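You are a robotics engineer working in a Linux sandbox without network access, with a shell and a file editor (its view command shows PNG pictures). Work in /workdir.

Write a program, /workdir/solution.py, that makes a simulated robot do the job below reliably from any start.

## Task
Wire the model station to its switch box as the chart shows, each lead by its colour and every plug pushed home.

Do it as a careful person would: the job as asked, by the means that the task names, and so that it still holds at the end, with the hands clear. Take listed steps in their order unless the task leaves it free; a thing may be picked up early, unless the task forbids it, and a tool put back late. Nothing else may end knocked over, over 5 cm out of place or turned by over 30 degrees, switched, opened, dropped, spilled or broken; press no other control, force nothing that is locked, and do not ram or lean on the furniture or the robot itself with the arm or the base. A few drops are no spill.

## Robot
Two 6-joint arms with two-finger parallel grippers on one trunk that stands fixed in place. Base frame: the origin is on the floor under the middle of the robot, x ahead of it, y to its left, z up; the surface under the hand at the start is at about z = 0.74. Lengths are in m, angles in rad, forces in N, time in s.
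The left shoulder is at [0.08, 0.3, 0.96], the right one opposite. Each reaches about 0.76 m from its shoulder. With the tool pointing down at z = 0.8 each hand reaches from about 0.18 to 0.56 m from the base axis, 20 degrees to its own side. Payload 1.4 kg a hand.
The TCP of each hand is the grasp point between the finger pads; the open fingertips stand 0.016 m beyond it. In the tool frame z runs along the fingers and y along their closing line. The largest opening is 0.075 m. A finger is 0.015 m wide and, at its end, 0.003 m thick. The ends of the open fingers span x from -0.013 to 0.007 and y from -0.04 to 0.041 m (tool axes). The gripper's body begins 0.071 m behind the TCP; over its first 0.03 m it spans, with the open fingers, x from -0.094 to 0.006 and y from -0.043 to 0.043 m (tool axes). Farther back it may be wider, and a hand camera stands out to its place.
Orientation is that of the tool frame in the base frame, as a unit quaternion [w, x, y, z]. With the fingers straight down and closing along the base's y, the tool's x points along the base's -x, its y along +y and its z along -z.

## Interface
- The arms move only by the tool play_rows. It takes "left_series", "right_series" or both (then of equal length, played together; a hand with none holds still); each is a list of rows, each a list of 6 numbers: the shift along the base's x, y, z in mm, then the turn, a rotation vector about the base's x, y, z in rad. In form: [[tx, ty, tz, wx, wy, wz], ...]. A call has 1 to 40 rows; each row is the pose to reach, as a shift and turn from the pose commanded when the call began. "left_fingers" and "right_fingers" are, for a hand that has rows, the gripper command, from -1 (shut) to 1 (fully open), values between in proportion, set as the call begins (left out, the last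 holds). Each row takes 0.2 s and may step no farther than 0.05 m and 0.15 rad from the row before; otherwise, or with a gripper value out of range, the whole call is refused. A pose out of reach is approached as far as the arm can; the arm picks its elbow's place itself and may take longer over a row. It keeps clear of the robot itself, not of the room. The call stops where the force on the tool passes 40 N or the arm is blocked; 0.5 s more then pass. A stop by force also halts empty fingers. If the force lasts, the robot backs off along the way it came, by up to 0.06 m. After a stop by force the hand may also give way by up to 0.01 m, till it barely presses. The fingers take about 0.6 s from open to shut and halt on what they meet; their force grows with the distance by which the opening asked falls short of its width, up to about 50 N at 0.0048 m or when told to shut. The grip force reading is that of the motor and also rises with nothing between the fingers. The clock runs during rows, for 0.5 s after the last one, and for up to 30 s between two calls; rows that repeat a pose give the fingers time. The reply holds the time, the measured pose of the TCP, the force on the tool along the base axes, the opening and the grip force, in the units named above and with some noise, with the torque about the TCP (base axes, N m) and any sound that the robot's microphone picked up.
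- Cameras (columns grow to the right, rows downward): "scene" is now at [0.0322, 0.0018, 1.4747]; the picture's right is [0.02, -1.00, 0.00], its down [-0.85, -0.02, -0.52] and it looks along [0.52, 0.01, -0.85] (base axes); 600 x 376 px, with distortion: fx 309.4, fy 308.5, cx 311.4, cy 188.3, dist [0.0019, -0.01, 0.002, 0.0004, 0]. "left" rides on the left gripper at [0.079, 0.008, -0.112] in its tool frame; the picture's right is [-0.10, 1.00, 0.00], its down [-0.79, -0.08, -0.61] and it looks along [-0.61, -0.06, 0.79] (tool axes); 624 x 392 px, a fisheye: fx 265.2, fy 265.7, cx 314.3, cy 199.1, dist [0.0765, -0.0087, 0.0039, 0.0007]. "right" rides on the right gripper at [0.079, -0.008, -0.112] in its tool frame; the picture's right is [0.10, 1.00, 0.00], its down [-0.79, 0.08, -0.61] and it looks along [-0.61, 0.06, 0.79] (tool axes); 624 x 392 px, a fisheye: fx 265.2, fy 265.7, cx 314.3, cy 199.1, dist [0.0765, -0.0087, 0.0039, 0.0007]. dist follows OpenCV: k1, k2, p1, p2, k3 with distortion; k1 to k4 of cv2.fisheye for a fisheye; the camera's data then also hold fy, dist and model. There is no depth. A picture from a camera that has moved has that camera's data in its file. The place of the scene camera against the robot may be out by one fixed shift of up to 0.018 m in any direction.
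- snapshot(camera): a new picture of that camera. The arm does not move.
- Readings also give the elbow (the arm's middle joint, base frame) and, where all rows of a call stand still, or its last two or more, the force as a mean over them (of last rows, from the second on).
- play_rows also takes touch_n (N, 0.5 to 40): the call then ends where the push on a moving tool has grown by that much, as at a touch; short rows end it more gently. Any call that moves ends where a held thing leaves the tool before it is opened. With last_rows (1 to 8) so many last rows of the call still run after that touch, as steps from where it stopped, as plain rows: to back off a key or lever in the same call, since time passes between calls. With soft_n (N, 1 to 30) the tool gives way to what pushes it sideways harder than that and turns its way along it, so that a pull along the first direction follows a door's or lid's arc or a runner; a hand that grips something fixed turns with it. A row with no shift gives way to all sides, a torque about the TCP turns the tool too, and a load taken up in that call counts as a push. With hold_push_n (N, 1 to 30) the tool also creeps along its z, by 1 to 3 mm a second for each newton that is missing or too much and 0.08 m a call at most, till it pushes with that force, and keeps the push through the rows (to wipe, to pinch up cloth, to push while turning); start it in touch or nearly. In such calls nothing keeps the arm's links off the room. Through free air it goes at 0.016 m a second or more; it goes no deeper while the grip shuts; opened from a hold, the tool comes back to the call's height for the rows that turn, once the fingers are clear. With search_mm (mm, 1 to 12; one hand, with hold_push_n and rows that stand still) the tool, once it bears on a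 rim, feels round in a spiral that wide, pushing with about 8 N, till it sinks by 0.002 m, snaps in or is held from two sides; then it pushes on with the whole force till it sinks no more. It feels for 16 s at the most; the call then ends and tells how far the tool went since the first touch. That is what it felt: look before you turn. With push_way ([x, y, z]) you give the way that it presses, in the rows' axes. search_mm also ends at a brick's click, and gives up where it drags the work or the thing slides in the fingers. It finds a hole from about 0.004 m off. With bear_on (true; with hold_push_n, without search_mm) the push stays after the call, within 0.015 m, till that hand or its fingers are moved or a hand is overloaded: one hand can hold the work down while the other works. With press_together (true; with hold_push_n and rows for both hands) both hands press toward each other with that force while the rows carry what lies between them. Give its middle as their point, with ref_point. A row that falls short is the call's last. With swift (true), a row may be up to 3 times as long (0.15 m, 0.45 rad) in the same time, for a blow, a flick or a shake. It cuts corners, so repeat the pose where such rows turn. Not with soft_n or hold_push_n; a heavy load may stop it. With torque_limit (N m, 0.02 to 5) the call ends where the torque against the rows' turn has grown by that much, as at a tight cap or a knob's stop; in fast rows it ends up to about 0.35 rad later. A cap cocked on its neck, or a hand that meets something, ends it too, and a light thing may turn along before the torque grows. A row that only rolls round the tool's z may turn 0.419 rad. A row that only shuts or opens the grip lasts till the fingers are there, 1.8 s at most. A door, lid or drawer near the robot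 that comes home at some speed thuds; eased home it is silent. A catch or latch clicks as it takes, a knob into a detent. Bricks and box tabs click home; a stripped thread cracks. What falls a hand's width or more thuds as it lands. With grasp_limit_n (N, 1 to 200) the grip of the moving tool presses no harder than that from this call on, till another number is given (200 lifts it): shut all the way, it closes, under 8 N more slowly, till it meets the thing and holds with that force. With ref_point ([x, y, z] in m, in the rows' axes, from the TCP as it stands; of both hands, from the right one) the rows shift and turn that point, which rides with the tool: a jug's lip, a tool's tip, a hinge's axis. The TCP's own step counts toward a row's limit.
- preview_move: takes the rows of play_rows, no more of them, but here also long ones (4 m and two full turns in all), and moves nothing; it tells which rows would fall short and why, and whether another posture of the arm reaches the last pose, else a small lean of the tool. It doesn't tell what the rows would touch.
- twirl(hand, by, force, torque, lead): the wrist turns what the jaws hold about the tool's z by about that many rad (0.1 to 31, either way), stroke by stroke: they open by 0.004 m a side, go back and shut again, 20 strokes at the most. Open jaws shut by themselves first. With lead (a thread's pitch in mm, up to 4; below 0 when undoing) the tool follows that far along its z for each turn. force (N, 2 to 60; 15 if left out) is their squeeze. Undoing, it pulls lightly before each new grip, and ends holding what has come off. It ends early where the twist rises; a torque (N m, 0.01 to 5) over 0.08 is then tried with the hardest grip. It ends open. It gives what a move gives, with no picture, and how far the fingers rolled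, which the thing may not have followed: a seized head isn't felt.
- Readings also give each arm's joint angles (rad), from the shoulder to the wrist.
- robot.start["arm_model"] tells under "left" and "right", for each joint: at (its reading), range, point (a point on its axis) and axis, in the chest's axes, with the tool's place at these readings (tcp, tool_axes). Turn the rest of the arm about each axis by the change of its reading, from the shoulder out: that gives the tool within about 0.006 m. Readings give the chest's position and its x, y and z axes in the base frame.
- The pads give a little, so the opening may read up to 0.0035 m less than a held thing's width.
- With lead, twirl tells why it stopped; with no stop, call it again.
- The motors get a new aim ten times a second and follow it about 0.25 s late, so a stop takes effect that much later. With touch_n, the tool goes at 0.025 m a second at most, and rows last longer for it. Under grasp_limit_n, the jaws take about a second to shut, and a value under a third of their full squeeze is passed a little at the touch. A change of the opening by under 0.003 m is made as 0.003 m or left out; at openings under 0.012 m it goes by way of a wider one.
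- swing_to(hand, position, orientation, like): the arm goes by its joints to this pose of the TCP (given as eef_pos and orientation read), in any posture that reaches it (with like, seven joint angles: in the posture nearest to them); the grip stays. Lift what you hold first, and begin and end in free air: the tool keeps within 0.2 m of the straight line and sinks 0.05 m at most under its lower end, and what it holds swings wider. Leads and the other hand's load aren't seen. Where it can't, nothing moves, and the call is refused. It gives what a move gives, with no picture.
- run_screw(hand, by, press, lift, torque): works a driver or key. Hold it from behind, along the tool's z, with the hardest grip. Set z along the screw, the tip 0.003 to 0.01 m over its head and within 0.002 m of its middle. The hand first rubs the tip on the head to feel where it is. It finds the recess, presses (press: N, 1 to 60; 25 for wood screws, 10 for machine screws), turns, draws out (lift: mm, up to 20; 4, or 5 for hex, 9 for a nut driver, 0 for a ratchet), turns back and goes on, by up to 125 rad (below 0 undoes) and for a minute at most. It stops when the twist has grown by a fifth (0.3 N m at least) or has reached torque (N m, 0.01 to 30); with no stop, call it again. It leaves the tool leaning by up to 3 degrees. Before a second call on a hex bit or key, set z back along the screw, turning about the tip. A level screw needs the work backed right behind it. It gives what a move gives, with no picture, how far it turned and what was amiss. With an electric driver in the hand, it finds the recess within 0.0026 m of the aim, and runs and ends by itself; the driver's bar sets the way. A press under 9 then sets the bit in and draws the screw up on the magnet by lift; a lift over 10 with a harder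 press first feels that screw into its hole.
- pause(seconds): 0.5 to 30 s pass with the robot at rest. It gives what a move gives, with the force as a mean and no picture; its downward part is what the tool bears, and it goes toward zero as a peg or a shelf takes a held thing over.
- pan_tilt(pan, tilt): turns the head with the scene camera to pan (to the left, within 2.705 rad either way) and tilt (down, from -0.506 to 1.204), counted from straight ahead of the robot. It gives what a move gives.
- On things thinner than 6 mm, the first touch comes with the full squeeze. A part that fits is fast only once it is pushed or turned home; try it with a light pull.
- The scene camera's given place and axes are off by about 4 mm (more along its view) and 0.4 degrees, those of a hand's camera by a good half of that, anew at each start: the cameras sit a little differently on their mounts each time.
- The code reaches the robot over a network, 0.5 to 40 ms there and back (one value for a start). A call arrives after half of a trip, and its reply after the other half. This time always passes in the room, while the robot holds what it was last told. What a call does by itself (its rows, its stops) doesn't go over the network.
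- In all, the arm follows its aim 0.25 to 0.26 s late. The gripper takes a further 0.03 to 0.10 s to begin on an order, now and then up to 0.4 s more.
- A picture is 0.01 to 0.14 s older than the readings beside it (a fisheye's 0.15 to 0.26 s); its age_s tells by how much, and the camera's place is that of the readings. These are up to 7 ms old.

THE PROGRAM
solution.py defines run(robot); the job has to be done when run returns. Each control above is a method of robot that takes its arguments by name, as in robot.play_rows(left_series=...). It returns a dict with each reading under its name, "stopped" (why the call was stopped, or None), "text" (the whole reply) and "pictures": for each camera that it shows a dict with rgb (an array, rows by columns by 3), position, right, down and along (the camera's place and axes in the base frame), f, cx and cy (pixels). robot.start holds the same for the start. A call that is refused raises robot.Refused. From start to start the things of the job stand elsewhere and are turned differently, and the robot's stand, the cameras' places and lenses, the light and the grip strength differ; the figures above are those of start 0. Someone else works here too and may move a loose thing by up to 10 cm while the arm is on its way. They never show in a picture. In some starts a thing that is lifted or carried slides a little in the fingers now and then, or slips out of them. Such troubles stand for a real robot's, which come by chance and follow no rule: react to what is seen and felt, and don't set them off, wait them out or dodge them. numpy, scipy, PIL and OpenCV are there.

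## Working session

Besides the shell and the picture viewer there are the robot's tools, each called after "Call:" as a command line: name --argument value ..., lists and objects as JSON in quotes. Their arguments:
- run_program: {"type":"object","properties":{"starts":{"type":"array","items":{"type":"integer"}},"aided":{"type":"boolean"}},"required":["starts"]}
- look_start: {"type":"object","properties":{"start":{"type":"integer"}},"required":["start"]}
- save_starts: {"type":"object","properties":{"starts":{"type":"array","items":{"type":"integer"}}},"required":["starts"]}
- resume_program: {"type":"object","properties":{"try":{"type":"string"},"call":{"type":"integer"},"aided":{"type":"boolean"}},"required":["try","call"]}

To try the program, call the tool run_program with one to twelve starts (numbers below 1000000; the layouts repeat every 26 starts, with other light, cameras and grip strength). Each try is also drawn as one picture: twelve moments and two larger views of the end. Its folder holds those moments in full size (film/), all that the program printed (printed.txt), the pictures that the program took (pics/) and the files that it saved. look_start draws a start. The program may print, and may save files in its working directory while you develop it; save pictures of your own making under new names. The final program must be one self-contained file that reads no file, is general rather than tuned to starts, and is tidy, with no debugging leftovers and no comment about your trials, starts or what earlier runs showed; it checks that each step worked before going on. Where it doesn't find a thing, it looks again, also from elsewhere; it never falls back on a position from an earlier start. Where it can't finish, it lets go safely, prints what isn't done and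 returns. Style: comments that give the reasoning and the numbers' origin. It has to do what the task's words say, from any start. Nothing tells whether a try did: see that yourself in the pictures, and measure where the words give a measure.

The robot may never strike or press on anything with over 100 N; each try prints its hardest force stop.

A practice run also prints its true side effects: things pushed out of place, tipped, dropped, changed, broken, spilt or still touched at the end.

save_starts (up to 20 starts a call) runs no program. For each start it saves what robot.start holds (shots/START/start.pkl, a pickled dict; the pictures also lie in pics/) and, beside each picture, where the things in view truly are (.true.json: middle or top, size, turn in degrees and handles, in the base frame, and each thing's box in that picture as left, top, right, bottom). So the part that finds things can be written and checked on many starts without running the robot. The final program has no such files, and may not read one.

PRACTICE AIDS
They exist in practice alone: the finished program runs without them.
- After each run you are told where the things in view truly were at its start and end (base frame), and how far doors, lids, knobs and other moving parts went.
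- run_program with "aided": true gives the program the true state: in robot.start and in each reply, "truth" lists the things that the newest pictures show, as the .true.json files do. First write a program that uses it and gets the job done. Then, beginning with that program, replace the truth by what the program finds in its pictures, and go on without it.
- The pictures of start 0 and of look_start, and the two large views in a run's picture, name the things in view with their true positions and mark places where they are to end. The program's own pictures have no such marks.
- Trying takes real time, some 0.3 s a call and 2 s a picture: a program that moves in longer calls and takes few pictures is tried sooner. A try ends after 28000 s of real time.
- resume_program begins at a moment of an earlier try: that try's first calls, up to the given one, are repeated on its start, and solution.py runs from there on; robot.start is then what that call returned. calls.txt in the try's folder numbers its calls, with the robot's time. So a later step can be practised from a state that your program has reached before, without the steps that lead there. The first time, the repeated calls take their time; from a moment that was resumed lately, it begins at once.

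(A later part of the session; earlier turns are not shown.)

```bash
cd /workdir && cat src/c_rig.py
```

```text
# ---------------------------------------------------------------- station and switch box

CELL = 0.0006  # m a pixel in straightened faces: about what a hand's camera resolves when close


class Unit:
    """The station or the box. pose is x, y and yaw of the foot of its front's middle; local x leads into it."""

    def __init__(self, pitch, socket_z, width, height, depth):
        self.pitch, self.socket_z = pitch, socket_z
        self.width, self.height, self.depth = width, height, depth
        self.pose = np.zeros(3)

    def world(self, local, pose=None):
        x, y, yaw = self.pose if pose is None else pose
        return np.asarray(local, float) @ rotm(yaw * UP).T + [x, y, TABLE]

    def local(self, points):
        return (np.asarray(points, float) - [*self.pose[:2], TABLE]) @ rotm(self.pose[2] * UP)

    def socket(self, k):
        """Socket k, counted from the left and from 0."""
        return self.world([0, (3 - k) * self.pitch, self.socket_z])

    def distance(self, points):
        """Of points from the unit's block."""
        half = np.array([self.depth, self.width, self.height]) / 2
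        return np.linalg.norm(np.maximum(np.abs(self.local(points) - half * [1, 0, 1]) - half, 0), axis=-1)


class Face:
    """A unit's front or top as a straightened picture, with marks that can be found again."""

    RIM = 50   # cells around the face
    HALF = 15  # a mark is a patch of 19 mm, enough for a socket's ring

    def __init__(self, owner, top=False):
        self.owner = owner
        rim = self.RIM * CELL
        self.across = np.array([0, -CELL, 0])
        if top:
            self.normal, self.down, tall = UP, np.array([-CELL, 0, 0]), owner.depth
            self.origin = np.array([owner.depth + rim, owner.width / 2 + rim, owner.height])
        else:
            self.normal, self.down, tall = np.array([-1.0, 0, 0]), -CELL * UP, owner.height
            self.origin = np.array([0, owner.width / 2 + rim, owner.height + rim])
        self.points = lattice(self.origin, self.across, self.down,
                              int(owner.width / CELL) + 2 * self.RIM, int(tall / CELL) + 2 * self.RIM)
        self.texture, self.sketches, self.green, self.marks = None, {}, None, []
        self.total, self.weights = 0.0, 1e-9

    def cell(self, local):
        return tuple(int(round((local - self.origin) @ way / CELL ** 2)) for way in (self.across, self.down))

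    def sketch(self, labels):
        """Draws a front from its measures: 14.6 mm gold rings, on the station in 59 by 40 mm white labels."""
        owner = self.owner
        y, z = self.points[..., 1], self.points[..., 2]
        dy, dz = (y / owner.pitch + 0.5) % 1 * owner.pitch - owner.pitch / 2, z - owner.socket_z
        beyond = np.abs(y) > 3.5 * owner.pitch
        layers = [(np.minimum(owner.width / 2 - np.abs(y), z), (0.15, 0.15, 1) if labels else (0.85, 0.85, 0))]
        if labels:
            layers += [(np.minimum(0.0295 - np.abs(dy), 0.0198 - np.abs(dz - 0.0047)) - beyond, (1, 1, 0)),
                       (np.minimum(0.026 - np.abs(dy), 0.005 - np.abs(dz - 0.0175)) - beyond, (0.65, 0.65, 0))]
        layers += [(0.0073 - np.hypot(dy, dz) - beyond, (0.8, 0.25, 0)),
                   (0.0022 - np.hypot(dy, dz) - beyond, (0.15, 0.15, 0))]
        image = np.full(y.shape + (3,), (0.9, 0.75, 0))  # the table's tone, and how green it is
        for depth, tone in layers:
            image += np.clip(depth / CELL + 0.5, 0, 1)[..., None] * (tone - image)
        # Direct sun is four times as bright: it bleaches the rings away and leaves only the holes.
        plain, bleached, self.green = (cv2.GaussianBlur(picture.astype(np.float32), (0, 0), 1.5) for picture in
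                                       (image[..., :2], np.minimum(4 * image[..., :2], 1), image[..., 2]))
        self.marks = [self.cell([0, k * owner.pitch, owner.socket_z]) for k in range(-3, 4)]
        if labels:
            self.marks += [self.cell([0, (k + 0.5) * owner.pitch, owner.socket_z - 0.013]) for k in range(-4, 4)]
        self.texture, self.sketches = plain, dict.fromkeys(self.marks, (plain, bleached))

    def gather(self, view):
        """Adds a tracked picture to the face's mean picture; near and square views count most."""
        points = self.owner.world(self.points)
        rays = self.owner.local(view.p) - self.points
        weight = view.sees(points) * (np.maximum(rays @ self.normal, 0) / (rays ** 2).sum(-1) ** 1.25) ** 3
        weight = cv2.GaussianBlur(cv2.erode(weight, np.ones((15, 15))), (0, 0), 3)[..., None]
        self.total, self.weights = self.total + weight * view.sample(view.tone, points), self.weights + weight

    def learn(self, marks):
        """Adds marks in the lettering, so that the face can be tracked when plugs hide its rings."""
        self.texture = (self.total / self.weights).astype(np.float32)
        self.marks = self.marks + [self.cell(mark) for mark in marks]

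    def matches(self, view, reach):
        """Looks for each mark within reach (m) of where it should be: (unit, place on it, pixel)."""
        if not self.marks:
            return []
        h, r = self.HALF, int(reach / CELL)
        cols, rows = np.array(self.marks).T
        places = self.points[rows, cols]
        facing = unit(self.owner.local(view.p) - places) @ self.normal > 0.22
        found = []
        for i, j, place, ok in zip(cols, rows, places, facing & view.sees(self.owner.world(places))):
            if not ok:
                continue
            corner = place - (h + r) * (self.across + self.down)
            side = 2 * (h + r) + 1
            patch = view.sample(view.tone, self.owner.world(lattice(corner, self.across, self.down, side, side)))
            for texture in (self.texture, *self.sketches.get((i, j), ())):
                fit = cv2.matchTemplate(patch, texture[j - h:j + h + 1, i - h:i + h + 1], cv2.TM_CCOEFF_NORMED)
                _, score, _, (a, b) = cv2.minMaxLoc(fit)
                if score > 0.78 and 0 < a < 2 * r and 0 < b < 2 * r:
                    seen = (place + (a - r + vertex(fit[b, a - 1:a + 2])) * self.across
                            + (b - r + vertex(fit[b - 1:b + 2, a])) * self.down)
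                    found.append((self.owner, place, view.project(self.owner.world(seen))))
                    break
        return found

    def slide(self, view, pose, sideways, upward):
        """Slides the whole face in its plane over a picture: the best likeness and its shift."""
        k = 4
        cut = np.s_[self.RIM:-self.RIM + 12:k, self.RIM - 12:-self.RIM + 12:k]
        (rows, cols, _), nx, ny = self.points[cut].shape, int(sideways / CELL / k), int(upward / CELL / k)
        corner = self.points[cut][0, 0] - k * (nx * self.across + ny * self.down)
        pixels = view.project(self.owner.world(lattice(corner, k * self.across, k * self.down, cols + 2 * nx,
                                                       rows + 2 * ny), pose))
        fit = np.mean([cv2.matchTemplate(view.pick(image, pixels), cv2.GaussianBlur(model, (0, 0), 2.5)[cut].copy(),
                                         cv2.TM_CCOEFF_NORMED)
                       for image, model in ((view.tone, self.texture), (view.green, self.green))], 0)
        _, score, _, (a, b) = cv2.minMaxLoc(fit)
        return score, k * ((a - nx) * self.across + (b - ny) * self.down)


class Rig:
    """Station and box, which are screwed down and so also serve to calibrate the arms.

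    One Kalman filter holds their poses and both arms' errors; every picture that shows them improves it.
    """

    GAP = 0.105  # from the box's front to the station's, as built; refined by the filter
    # What the model of an arm leaves unexplained in one picture (m, rad).
    UNEXPLAINED = np.array([0.0007] * 3 + [0.0025] * 3)

    def __init__(self, arms):
        self.arms = arms
        # Measures taken from the hands' pictures.
        self.station = Unit(pitch=0.062, socket_z=0.0575, width=0.454, height=0.085, depth=0.13)
        self.box = Unit(pitch=0.042, socket_z=0.018, width=0.316, height=0.0334, depth=0.0445)
        self.front, self.box_front, self.box_top = Face(self.station), Face(self.box), Face(self.box, top=True)
        self.front.sketch(labels=True)
        self.box_front.sketch(labels=False)
        # The scene camera places both to 15 mm and 1 degree, and much better against each other.
        both, each = np.diag([0.015, 0.015, 0.02]) ** 2, np.diag([0.002, 0.002, 0.005]) ** 2
        self.information = np.diag(np.r_[np.ones(6), Arm.SPREAD, Arm.SPREAD] ** -2.0)
        self.information[:6, :6] = np.linalg.inv(np.block([[both + each, both], [both, both + each]]))
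        self.state = np.r_[np.zeros(6), Arm.MEAN, Arm.MEAN]

    @property
    def state(self):
        return np.r_[self.station.pose, self.box.pose, self.arms[0].errors, self.arms[1].errors]

    @state.setter
    def state(self, x):
        self.station.pose, self.box.pose, self.arms[0].errors, self.arms[1].errors = np.split(x.copy(), [3, 6, 24])

    def distance(self, points):
        """Of points from the station, the models on its top, the chart behind it, the box, and the lugs of both."""
        local = self.station.local(points)
        # From and to in depth, half the width, and height, as measured in the hands' pictures.
        blocks = [((0.0, 0.13), 0.227, 0.085), ((0.012, 0.13), 0.22, 0.17), ((0.13, 0.45), 0.18, 0.4),
                  ((-self.GAP, -0.06), 0.158, 0.034), ((-0.093, -0.072), 0.18, 0.005), ((0.054, 0.105), 0.25, 0.005)]
        outside = [np.maximum([x0, -half, -1] - local, local - [x1, half, top]) for (x0, x1), half, top in blocks]
        return np.linalg.norm(np.maximum(outside, 0), axis=-1).min(0)

    def hides(self, view, points):
        """Whether the rig covers points near the table or stands between them and a camera."""
        rays = view.p - points
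        rays = rays / rays[..., 2:]
        return np.any([self.distance(points + rays * height) < 0.002 for height in (0, 0.026, 0.075, 0.15)], 0)

    def locate(self, view):
        """The station's pose in a scene picture, coarse to fine, and how well it fits."""
        best, pose = -1.0, np.array([0.52, 0.0, 0.0])
        for depth, turn, count, sideways in ((0.20, 0.4, (41, 11), 0.3), (0.008, 0.05, (9, 11), 0.015)):
            start = pose
            for dx in np.linspace(-depth, depth, count[0]):
                for yaw in np.linspace(-turn, turn, count[1]):
                    trial = start + [dx, 0, yaw]
                    score, shift = self.front.slide(view, trial, sideways, 0)
                    if score > best:
                        best, pose = score, np.r_[self.station.world(shift, trial)[:2], trial[2]]
        return pose, best

    def set(self, pose):
        self.station.pose = pose.copy()
        self.box.pose = np.r_[self.station.world([-self.GAP, 0, 0])[:2], pose[2]]

    def lock(self, arm, view, least):
        """First contact of an uncalibrated camera, which may be 6 degrees and 2 cm off, with the rig."""
        middle = self.station.socket(3)
        ray = unit(middle - view.p)

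        def aim(sideways, upward):
            score, shift = self.front.slide(view, self.station.pose, sideways, upward)
            seen = unit(self.station.world(self.station.local(middle) + shift) - view.p)
            view.R = rotm(np.cross(seen, ray)) @ view.R
            return score, view.p, view.R

        _, p, R = aim(0, 0.06)
        guesses = []
        for nearer in np.linspace(-0.024, 0.024, 7):
            for roll in rad(np.linspace(-6, 6, 9)):
                view.p, view.R = p + nearer * ray, rotm(ray * roll) @ R
                aim(0.05, 0.012)
                guesses.append(aim(0.01, 0.005))
        for _, view.p, view.R in sorted(guesses, key=lambda guess: -guess[0])[:8]:
            # The labels repeat, but most of the marks fit only if both rows are matched the right way.
            if self.track(arm, view, (0.012, 0.006, 0.003), least):
                return True
        return False

    def track(self, arm, view, reaches=(0.007, 0.003), least=7, learn=True):
        """Corrects the camera's pose and the filter by the marks in a picture. False if too few fit.

        An arm that presses on something bends, so the filter must not learn from such a picture.
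        """
        before, rest = self.state, arm.rest
        for reach in reaches:
            found = [m for face in (self.front, self.box_front, self.box_top) for m in face.matches(view, reach)]
            if len(found) < 7:
                break
            information, misses = self.adjust(arm, view, found, before)
        else:
            view.fit = (int((misses < 1.2).sum()), len(found), float(np.median(misses)))  # DEV
            if (misses < 1.2).sum() >= max(least, 0.6 * len(found)):
                if learn:
                    self.information = information
                else:
                    self.state = before
                    arm.pin(view)
                return True
        self.state, arm.rest = before, rest
        arm.place(view)
        return False

    def adjust(self, arm, view, found, before):
        """Gauss-Newton on the filter's state and this picture's own six unknowns, deaf to wrong matches."""
        n = len(before)
        prior = np.zeros((n + 6, n + 6))
        prior[:n, :n], prior[n:, n:] = self.information, np.diag(self.UNEXPLAINED ** -2)
        pixels = np.array([m[2] for m in found])
        first = 6 + 18 * self.arms.index(arm)
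        change = np.zeros(n + 6)
        for scale in (30, 8, 3, 1.5, 0.8, 0.6, 0.6, None):
            self.state = before + change[:n]
            arm.rest = (np.zeros(3), np.eye(3))
            arm.place(view)
            view.p, view.R = view.p + change[n:n + 3], rotm(change[n + 3:]) @ view.R
            arm.pin(view)
            points = np.array([owner.world(place) for owner, place, _ in found])
            at = view.project(points)
            misses = np.linalg.norm(pixels - at, axis=1)
            if scale is None:
                break
            slope = np.stack([(view.project(points + 1e-5 * e) - at) / 1e-5 for e in np.eye(3)], -1)
            H = np.zeros((len(found), 2, n + 6))
            H[..., n:] = np.concatenate([-slope, np.cross(slope, (points - view.p)[:, None])], -1)
            H[..., first:first + 18] = H[..., n:] @ arm.sensitivity(view)
            for row, point, gradient, (owner, _, _) in zip(H, points, slope, found):
                k = 0 if owner is self.station else 3
                row[:, k:k + 2] = gradient[:, :2]
                row[:, k + 2] = gradient @ np.cross(UP, point - owner.world([0, 0, 0]))
            # Marks match to about 0.4 pixels.
            weights = np.repeat(1 / (1 + (misses / scale) ** 2), 2) / 0.4 ** 2
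            H = H.reshape(-1, n + 6)
            total = prior + H.T * weights @ H
            change += np.linalg.solve(total, H.T * weights @ (pixels - at).ravel() - prior @ change)
        return total[:n, :n] - total[:n, n:] @ np.linalg.solve(total[n:, n:], total[n:, :n]), misses

    def gather(self, view):
        self.front.gather(view)
        self.box_top.gather(view)

    def learn(self):
        station, box = self.station, self.box
        self.front.learn([[0, k * station.pitch + dy, station.socket_z + 0.0145]
                          for k in range(-3, 4) for dy in (-0.016, 0.016)])
        self.box_top.learn([[0.0145, k * box.pitch, box.height] for k in range(-3, 4)]
                           + [[0.036, dy, box.height] for dy in (-0.03, -0.01, 0.01, 0.03)])
```

```bash
cd /workdir && cat src/d_plug.py
```

```text
# ---------------------------------------------------------------- plugs

PIN, BODY, CONE, RADIUS = 0.014, 0.024, 0.012, 0.006  # a plug's parts, measured in close pictures
LYING = TABLE + RADIUS
# Points of a plug's outline: place along the axis, radius, degrees round the rim (0 is the front's middle).
RIMS = np.array([(s, RADIUS, a) for a in (90, -90) for s in np.linspace(-BODY, 0, 6)]
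                + [(0, RADIUS, a) for a in (-65, -45, -28, -10, 10, 28, 45, 65)]
                + [(-BODY, RADIUS, a) for a in (115, -115, 135, -135, 152, -152)]
                + [(-BODY - f * CONE, 0.0044 - 0.0018 * f, a) for f in (0.35, 0.6, 0.85) for a in (90, -90)])
SIDES = np.repeat(np.eye(4, dtype=bool), [6, 6, 8, 12], 1)  # which of them are the two flanks, the nose and the tail
NEUTRAL = 0.3  # the contrast counted for a hidden point, which speaks neither for a pose nor against it
# Colours are logarithms of the shares of the table's colour, which cancels the camera's cast. Light that comes off
# the beige table, as in shadows, shifts the second of these two coordinates only.
CHROMA = np.array([[0.56, -0.795, 0.235], [0.297, 0.094, -0.391]])
SHADE = 0.11  # by so much, for each unit of the logarithm that the table is darker
# Each lead's hue in that plane and half the way to its nearest neighbour's (degrees).
HUES = {"purple": (-12, 22), "red": (26, 20), "orange": (68, 22), "yellow": (112, 22), "green": (176, 32),
        "blue": (254, 38)}


def table_colour(view, rig, sun):
    """The bare table's colour: the commonest one on the top around the box, outside any patch of sun."""
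    points = rig.box.world(level_lattice([-0.14, -0.45, 0], 0.006, 55, 150))
    seen = view.sample(view.rgb, points)[view.sees(points)]
    if len(seen):  # it is light, and warmer than grey
        seen = seen[(seen[:, 0] > (0.6 - 0.15 * sun) * np.percentile(seen[:, 0], 80)) & (seen[:, 2] < 0.9 * seen[:, 0])]
    if len(seen) and sun:
        seen = seen[seen[:, 2] < 1.4 * np.percentile(seen[:, 2], 25)]
    return np.median(seen, 0) if len(seen) > 100 else None


def sun_share(view, rig):
    """The share of the table in direct sun, where it is much brighter than elsewhere, and clipped toward white."""
    points = rig.box.world(level_lattice([-0.12, -0.42, 0], 0.006, 50, 140))
    seen = view.sample(view.rgb, points)[view.sees(points) & ~rig.hides(view, points)] + 3
    red, _, blue = (seen / np.percentile(seen, 30, axis=0)).T
    return np.mean((red > 1.3) & (blue > 1.15 * red))


def colouring(shares):
    """For each pixel: how dark it is, how pink, how warm, how vivid from 0 to 1, and its hue."""
    logs = np.log(shares)
    pink, warm = np.moveaxis(logs @ CHROMA.T.astype(np.float32), -1, 0)
    dark = np.maximum(-logs.max(-1), 0)
    # Without colour is all from white and black, at -0.08, to the bare table in shade.
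    warmer = warm - np.clip(warm, -0.08, SHADE * dark)
    # Leads have a strength of 0.4 or more, and a third of that where a pixel is half table.
    vivid = np.clip((np.hypot(pink, warmer) - 0.04) / 0.18, 0, 1)
    return dark, pink, warm, vivid, np.arctan2((warm + warmer) / 2, pink)


def sort_colours(view, table, sun):
    """Gives a picture two maps for each lead, from 0 to 1: how much each pixel looks like it, and may be of it."""
    view.shares = ((cv2.GaussianBlur(view.rgb, (0, 0), 0.6) + 3) / (table + 3)).astype(np.float32)
    dark, pink, warm, vivid, hue = colouring(view.shares)
    for colour, (own, width) in HUES.items():
        off = np.degrees(np.abs(wrap(hue - np.float32(rad(own)))))
        view.maps[colour] = vivid * np.clip((width - off) / 10 + 0.5, 0, 1)
    # A camera smears colour more than brightness, which tints a black edge brown; blurring both alike undoes that.
    _, _, soft_warm, soft_vivid, _ = colouring(cv2.GaussianBlur(view.shares, (0, 0), 2))
    tinted = np.minimum(cv2.GaussianBlur(vivid, (0, 0), 1), 2 * soft_vivid)
    colder = SHADE * dark - np.minimum(cv2.GaussianBlur(warm, (0, 0), 0.6), soft_warm)
    # A black plug is 0.2 colder than a shadow that is as dark.
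    black = np.clip(colder / 0.1 - 0.5, 0, 1) * np.clip(dark / 0.25 - 1, 0, 1) * np.clip(2 - 4 * tinted, 0, 1)
    # Among the glare of direct sun it is a dull brown instead, 0.05 to 0.1 pinker than its shadow, with a grey sheen.
    glare = sun * np.clip(6 * (view.shares / np.float32([1.1, 1.1, 1.3])).min(-1) - 6, 0, 1)
    dull = (np.clip(8 * cv2.blur(glare, (41, 41)) - 0.5, 0, 1)
            * np.clip(3.5 - 5 * np.maximum(soft_vivid, vivid * (dark == 0)), 0, 1))
    brown = dull * np.clip((pink + 0.05 * dark) / 0.03 - 1.1, 0, 1) * (view.shares.max(-1) < 1.05)
    sheen = dull * np.clip(colder / 0.04 - 0.5, 0, 1) * (1 - 0.8 * glare)
    # Closing fills in a small highlight.
    view.maps["black"] = cv2.morphologyEx(np.maximum(black, brown), cv2.MORPH_CLOSE, np.ones((3, 3)))
    view.clutter = np.clip(np.maximum(vivid, view.maps["black"]) / 0.25 - 1.6, 0, 1)
    # The sun bleaches the side of a plug that faces it, so glare within a plug's width of a colour may be of it too.
    for colour, share in view.maps.items():
        near = cv2.dilate(cv2.erode(share, np.ones((2, 2))), np.ones((19, 19)))
        view.maybe[colour] = np.maximum(share, near * (sheen if colour == "black" else 0.7 * glare))


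class Plug:
    """nose is the middle of the body's front, axis points along the pin."""

    def __init__(self, nose, axis, score=0.0):
        self.nose, self.axis, self.score = np.array(nose, float), unit(axis), score
        self.crowding, self.seen, self.plans = {}, -1, {}

    @property
    def yaw(self):
        return np.arctan2(self.axis[1], self.axis[0])

    @property
    def pitch(self):
        return np.arcsin(self.axis[2])

    def at(self, ahead):
        return self.nose + np.multiply.outer(ahead, self.axis)

    @property
    def middle(self):
        return self.at(-BODY / 2)

    def reversed(self):
        return Plug(self.at(-BODY), -self.axis)

    def moved(self, p, R):
        return Plug(R @ self.nose + p, R @ self.axis, self.score)

    def seen_from(self, p, R):
        return Plug(R.T @ (self.nose - p), R.T @ self.axis, self.score)


def lying(middle, yaw):
    """A plug flat on the table."""
    return Plug(np.r_[middle[:2], LYING] + heading(yaw) * BODY / 2, heading(yaw))


def outline(view, noses, axes):
    """Points on the outlines of plugs as a camera sees them, the outward directions there, and which show."""
    rays = unit(noses - axes * BODY / 2 - view.p)
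    cos = (rays * axes).sum(-1)[:, None]
    side = unit(np.cross(axes, rays))
    ahead = unit(axes - cos * rays)
    cos, sin = np.abs(cos), np.sqrt(1 - cos ** 2)
    along, radius, angle = RIMS[:, 0], RIMS[:, 1], rad(RIMS[:, 2])
    across, forward = radius * np.sin(angle), radius * np.cos(angle) * cos
    points = (noses[:, None] + along[:, None] * axes[:, None] + across[:, None] * side[:, None]
              + forward[..., None] * ahead[:, None])
    square = np.abs(np.cos(angle)) < 0.01
    out = unit((np.where(square, 1, cos + 0.15) * np.sin(angle))[..., None] * side[:, None]
               + np.cos(angle)[:, None] * ahead[:, None])
    # The cone hides the middle of the rear rim, unless the rim hides the cone.
    behind = (-BODY - along) * sin - forward
    shows = np.where(along < -BODY, behind > RADIUS * cos * 0.9,
                     (along > -BODY) | square | (np.abs(across) > 0.0042) | (RADIUS * cos > 0.6 * CONE * sin))
    return points, out, shows


def rest_height(pitch):
    """Of the middle of a plug that its springy cord tips over its rim, or farther onto its pin or tail."""
    cos, sin = np.cos(pitch), np.abs(np.sin(pitch))
    return np.maximum(RADIUS * cos + BODY / 2 * sin, 0.002 * cos + (BODY / 2 + PIN) * sin)


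def contrasts(view, colour, noses, axes, blur, swell=0.0):
    """For points on each pose's outline: how much more of the colour lies just inside than just outside, whether the
    plug itself lets the point show, and how much of another lead lies there, whose edge it might be."""
    points, out, shows = outline(view, noses, axes)
    step = np.minimum(blur * np.linalg.norm(noses - view.p, axis=1) / view.f[0], 0.7 * RADIUS)[:, None, None]
    pixels = view.project([points + (swell - step) * out, points + (swell + step) * out])
    share = np.array([view.pick(view.maybe[colour], pixels[0]), view.pick(view.maps[colour], pixels[1])])
    return (np.where(view.pick(view.free, pixels).all(0), share[0] - share[1], NEUTRAL), shows,
            np.maximum(view.pick(view.clutter, pixels) - 2 * share, 0).max(0))


def filling(view, colour, noses, axes):
    """How much of each pose's body has the colour."""
    side = unit(np.cross(axes, noses - view.p))
    along, across = (x.reshape(-1, 1) for x in np.meshgrid(np.linspace(-0.02, -0.004, 4), [-0.0035, 0, 0.0035]))
    return view.sample(view.maybe[colour], noses[:, None] + along * axes[:, None] + across * side[:, None]).mean(1)


def outline_scores(view, colour, noses, axes, blur, swell, shows):
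    contrast, showing, covered = contrasts(view, colour, noses, axes, blur, swell)
    counts = (showing if shows is None else shows) * (1 - covered)
    return 0.75 * ((contrast - NEUTRAL) * counts).mean(1) + 0.25 * filling(view, colour, noses, axes)


def plug_score(view, colour, nose, axis):
    """From 0 to 1. A cord fits some sides of the outline, but does not fill it; a large thing has no outline."""
    (contrast,), (shows,), _ = contrasts(view, colour, nose[None], axis[None], 2)
    sides = [contrast[side & shows].mean() for side in SIDES if (side & shows).any()]
    return float(np.mean(sides) * (0.3 + 0.7 * filling(view, colour, nose[None], axis[None])[0]))


def fit_plug(views, colour, guess, search, trust=None):
    """Fits a plug's pose to pictures by sampling poses and closing in on the best ones.

    search and trust are spreads about the guess: along, sideways, up (m), yaw, pitch (rad). The first is where to
    look; the second what is known beforehand, which settles what one picture cannot show, such as the distance.
    """
    random = np.random.default_rng(0)
    # Colour bleeds over an edge by up to a pixel. A sixth unknown takes that up, lest the plug seem nearer or longer.
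    search = np.r_[search, 0.0002]
    trust = search * 4 if trust is None else np.r_[trust, 0.0008]
    frame = rotm(-guess.yaw * UP)

    def poses(x):
        pitch = guess.pitch + x[:, 4]
        axes = heading(guess.yaw + x[:, 3], pitch)
        rise = rest_height(pitch) - rest_height(guess.pitch)
        return guess.middle + x[:, :3] @ frame + rise[:, None] * UP + axes * BODY / 2, axes

    mean, spread, shows = np.zeros(6), np.diag(search ** 2), {}
    for blur, count in ((4, 1500), (3, 600), (2.5, 400), (2, 300)) + ((1.4, 300),) * 5:
        root = np.linalg.cholesky(spread + 1e-14 * np.eye(6))
        x = np.vstack([mean, mean + random.standard_normal((count, 6)) @ root.T])
        if blur < 2 and not shows:
            shows = {view: outline(view, *poses(x[:1]))[2].repeat(count + 1, 0) for view in views}
        scores = sum(outline_scores(view, colour, *poses(x), blur, x[:, 5:, None], shows.get(view)) for view in views)
        best = x[np.argsort(0.01 * ((x / trust) ** 2).sum(1) - scores)[:24]]
        mean, spread = best.mean(0), 2 * np.cov(best.T) + 0.02 * np.diag(np.diag(spread))
    nose, axis = poses(mean[None])
    return Plug(nose[0], axis[0], np.mean([plug_score(view, colour, nose[0], axis[0]) for view in views]))


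def tail_evidence(view, colour, plug):
    """Colour behind a plug, where its cone must be, less colour where its bare pin must be."""
    share, beyond = view.maps[colour], np.linspace(0.004, 0.016, 7)
    return float(view.sample(share, plug.at(-BODY - beyond)).mean() - view.sample(share, plug.at(beyond)).mean())


def fit_either_way(view, colour, guess, search, trust=None, bias=0.0):
    """Fits a plug as guessed and turned end for end, which wins only if it is better by bias."""
    both = [fit_plug([view], colour, way, search, trust) for way in (guess, guess.reversed())]
    merits = [plug.score + 0.3 * tail_evidence(view, colour, plug) for plug in both]
    return both[int(merits[1] > merits[0] + bias)]


def spot_plugs(view, colour, points, useful):
    """The plugs of a colour that lie on the useful part of a level lattice of points."""
    cell, half = points[0, 1, 0] - points[0, 0, 0], 14
    share = view.sample(view.maps[colour], points)
    bleached = (view.sample(view.maybe[colour], points) - share) * view.sees(points)
    share[~view.sees(points)] = 0.4 if colour == "black" else 0
    x, y = np.meshgrid(*[np.arange(-half, half + 1) * cell] * 2)
    yaws = rad(np.arange(0, 180, 15))
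    fits = []
    for yaw in yaws:
        along, across = np.abs(x * np.cos(yaw) + y * np.sin(yaw)), np.abs(y * np.cos(yaw) - x * np.sin(yaw))
        body = (along < BODY / 2) & (across < RADIUS - 0.001)
        flanks = (along < BODY / 2 + 0.004) & (across > RADIUS + 0.002) & (across < RADIUS + 0.007)
        ends = (along > BODY / 2 + 0.006) & (along < BODY / 2 + 0.012) & (across < RADIUS + 0.002)
        kernel = body / body.sum() - 0.7 * flanks / flanks.sum() - 0.3 * ends / ends.sum()
        fits.append(cv2.filter2D(share, -1, kernel) + cv2.filter2D(bleached, -1, 0.5 * body / body.sum()))
    best = np.max(fits, 0) * useful
    peaks = np.argwhere((best > 0.33) & (best == cv2.dilate(best.astype(np.float64), np.ones((7, 7)))))
    plugs = []
    for j, i in sorted(peaks, key=lambda peak: -best[tuple(peak)])[:5]:
        guess = lying(points[j, i], yaws[np.argmax([fit[j, i] for fit in fits])])
        plug = fit_either_way(view, colour, guess, (0.003, 0.002, 1e-4, 0.15, 1e-3))
        if colour == "black":  # much else is black, but is larger or has no cord
            ring = plug.middle + 0.026 * heading(rad(np.arange(0, 360, 10)))
            plug.score -= (2 * max(view.sample(view.maps[colour] * view.free, ring).mean() - 0.06, 0)
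                           + 0.5 * max(1 - view.sample((1 - view.clutter) * view.free, ring).mean() - 0.3, 0)
                           + max(0.3 - tail_evidence(view, colour, plug), 0))
        plugs.append(plug)
    return [plug for plug in plugs if plug.score > 0.4]


def find_held(view, colour, plug):
    """Moves a held plug across its axis, and pitches it, until both its rims fit the picture of that hand's camera."""
    logs = np.log(view.shares + 0.1)
    # The fingers' shade and the face's sheen wash the colour out. What is left of its hue counts, and that every
    # lead is dark in at least one channel.
    own = -logs.max(-1) if colour == "black" else 1.5 * logs @ (heading(rad(HUES[colour][0]))[:2] @ CHROMA)
    own = (own - np.log(view.shares.min(-1) + 0.3)).astype(np.float32)
    back = unit(view.p - plug.nose)
    top = unit(back - plug.axis * (back @ plug.axis))
    side = np.cross(top, plug.axis)

    def edges(image, middles, arc):
        """Inside less outside along rims, arc degrees to each side of the top."""
        angles = rad(np.linspace(-arc, arc, 31))[:, None]
        out = np.cos(angles) * top + np.sin(angles) * side
        return np.subtract(*(view.sample(image, middles + (RADIUS + off) * out) for off in (-0.0008, 0.0008)))

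    # The fingers keep it centred to about a millimetre, and hide its front rim from about 50 degrees on.
    asides, rises = np.linspace(-0.00125, 0.00125, 11), np.linspace(-0.008, 0.008, 65)
    noses = (plug.nose + asides[:, None, None] * side + rises[:, None] * top).reshape(-1, 1, 3)
    steps = edges(own, noses, 50)
    beyond = view.sample(view.maps[colour], noses + np.linspace(0.008, 0.01, 5)[:, None] * top)
    front = (np.tanh(steps / 0.2) + 0.3 * steps).mean(1) - beyond.mean(1)
    rear = np.tanh(np.linalg.norm(edges(logs, noses - (BODY + 0.0005) * plug.axis, 150), axis=-1) / 0.4).mean(1)
    plain = -back @ plug.axis > np.cos(rad(28))  # only from nearly behind does the rear rim tell the pitch
    pitches, shifts = np.arctan((rises[:, None] - rises) / BODY), (rises[:, None] + rises) / 2
    score = front.reshape(11, 65, 1) + plain * rear.reshape(11, 1, 65) - 2 * pitches ** 2 - (shifts / 0.01) ** 2
    i, j, k = np.unravel_index(score.argmax(), score.shape)
    pitch = pitches[j, k] if plain and abs(pitches[j, k]) > rad(2) else 0.0  # it errs by about a degree
    return Plug(plug.nose + asides[i] * side + rises[j] * top, heading(plug.yaw, plug.pitch + pitch))
```

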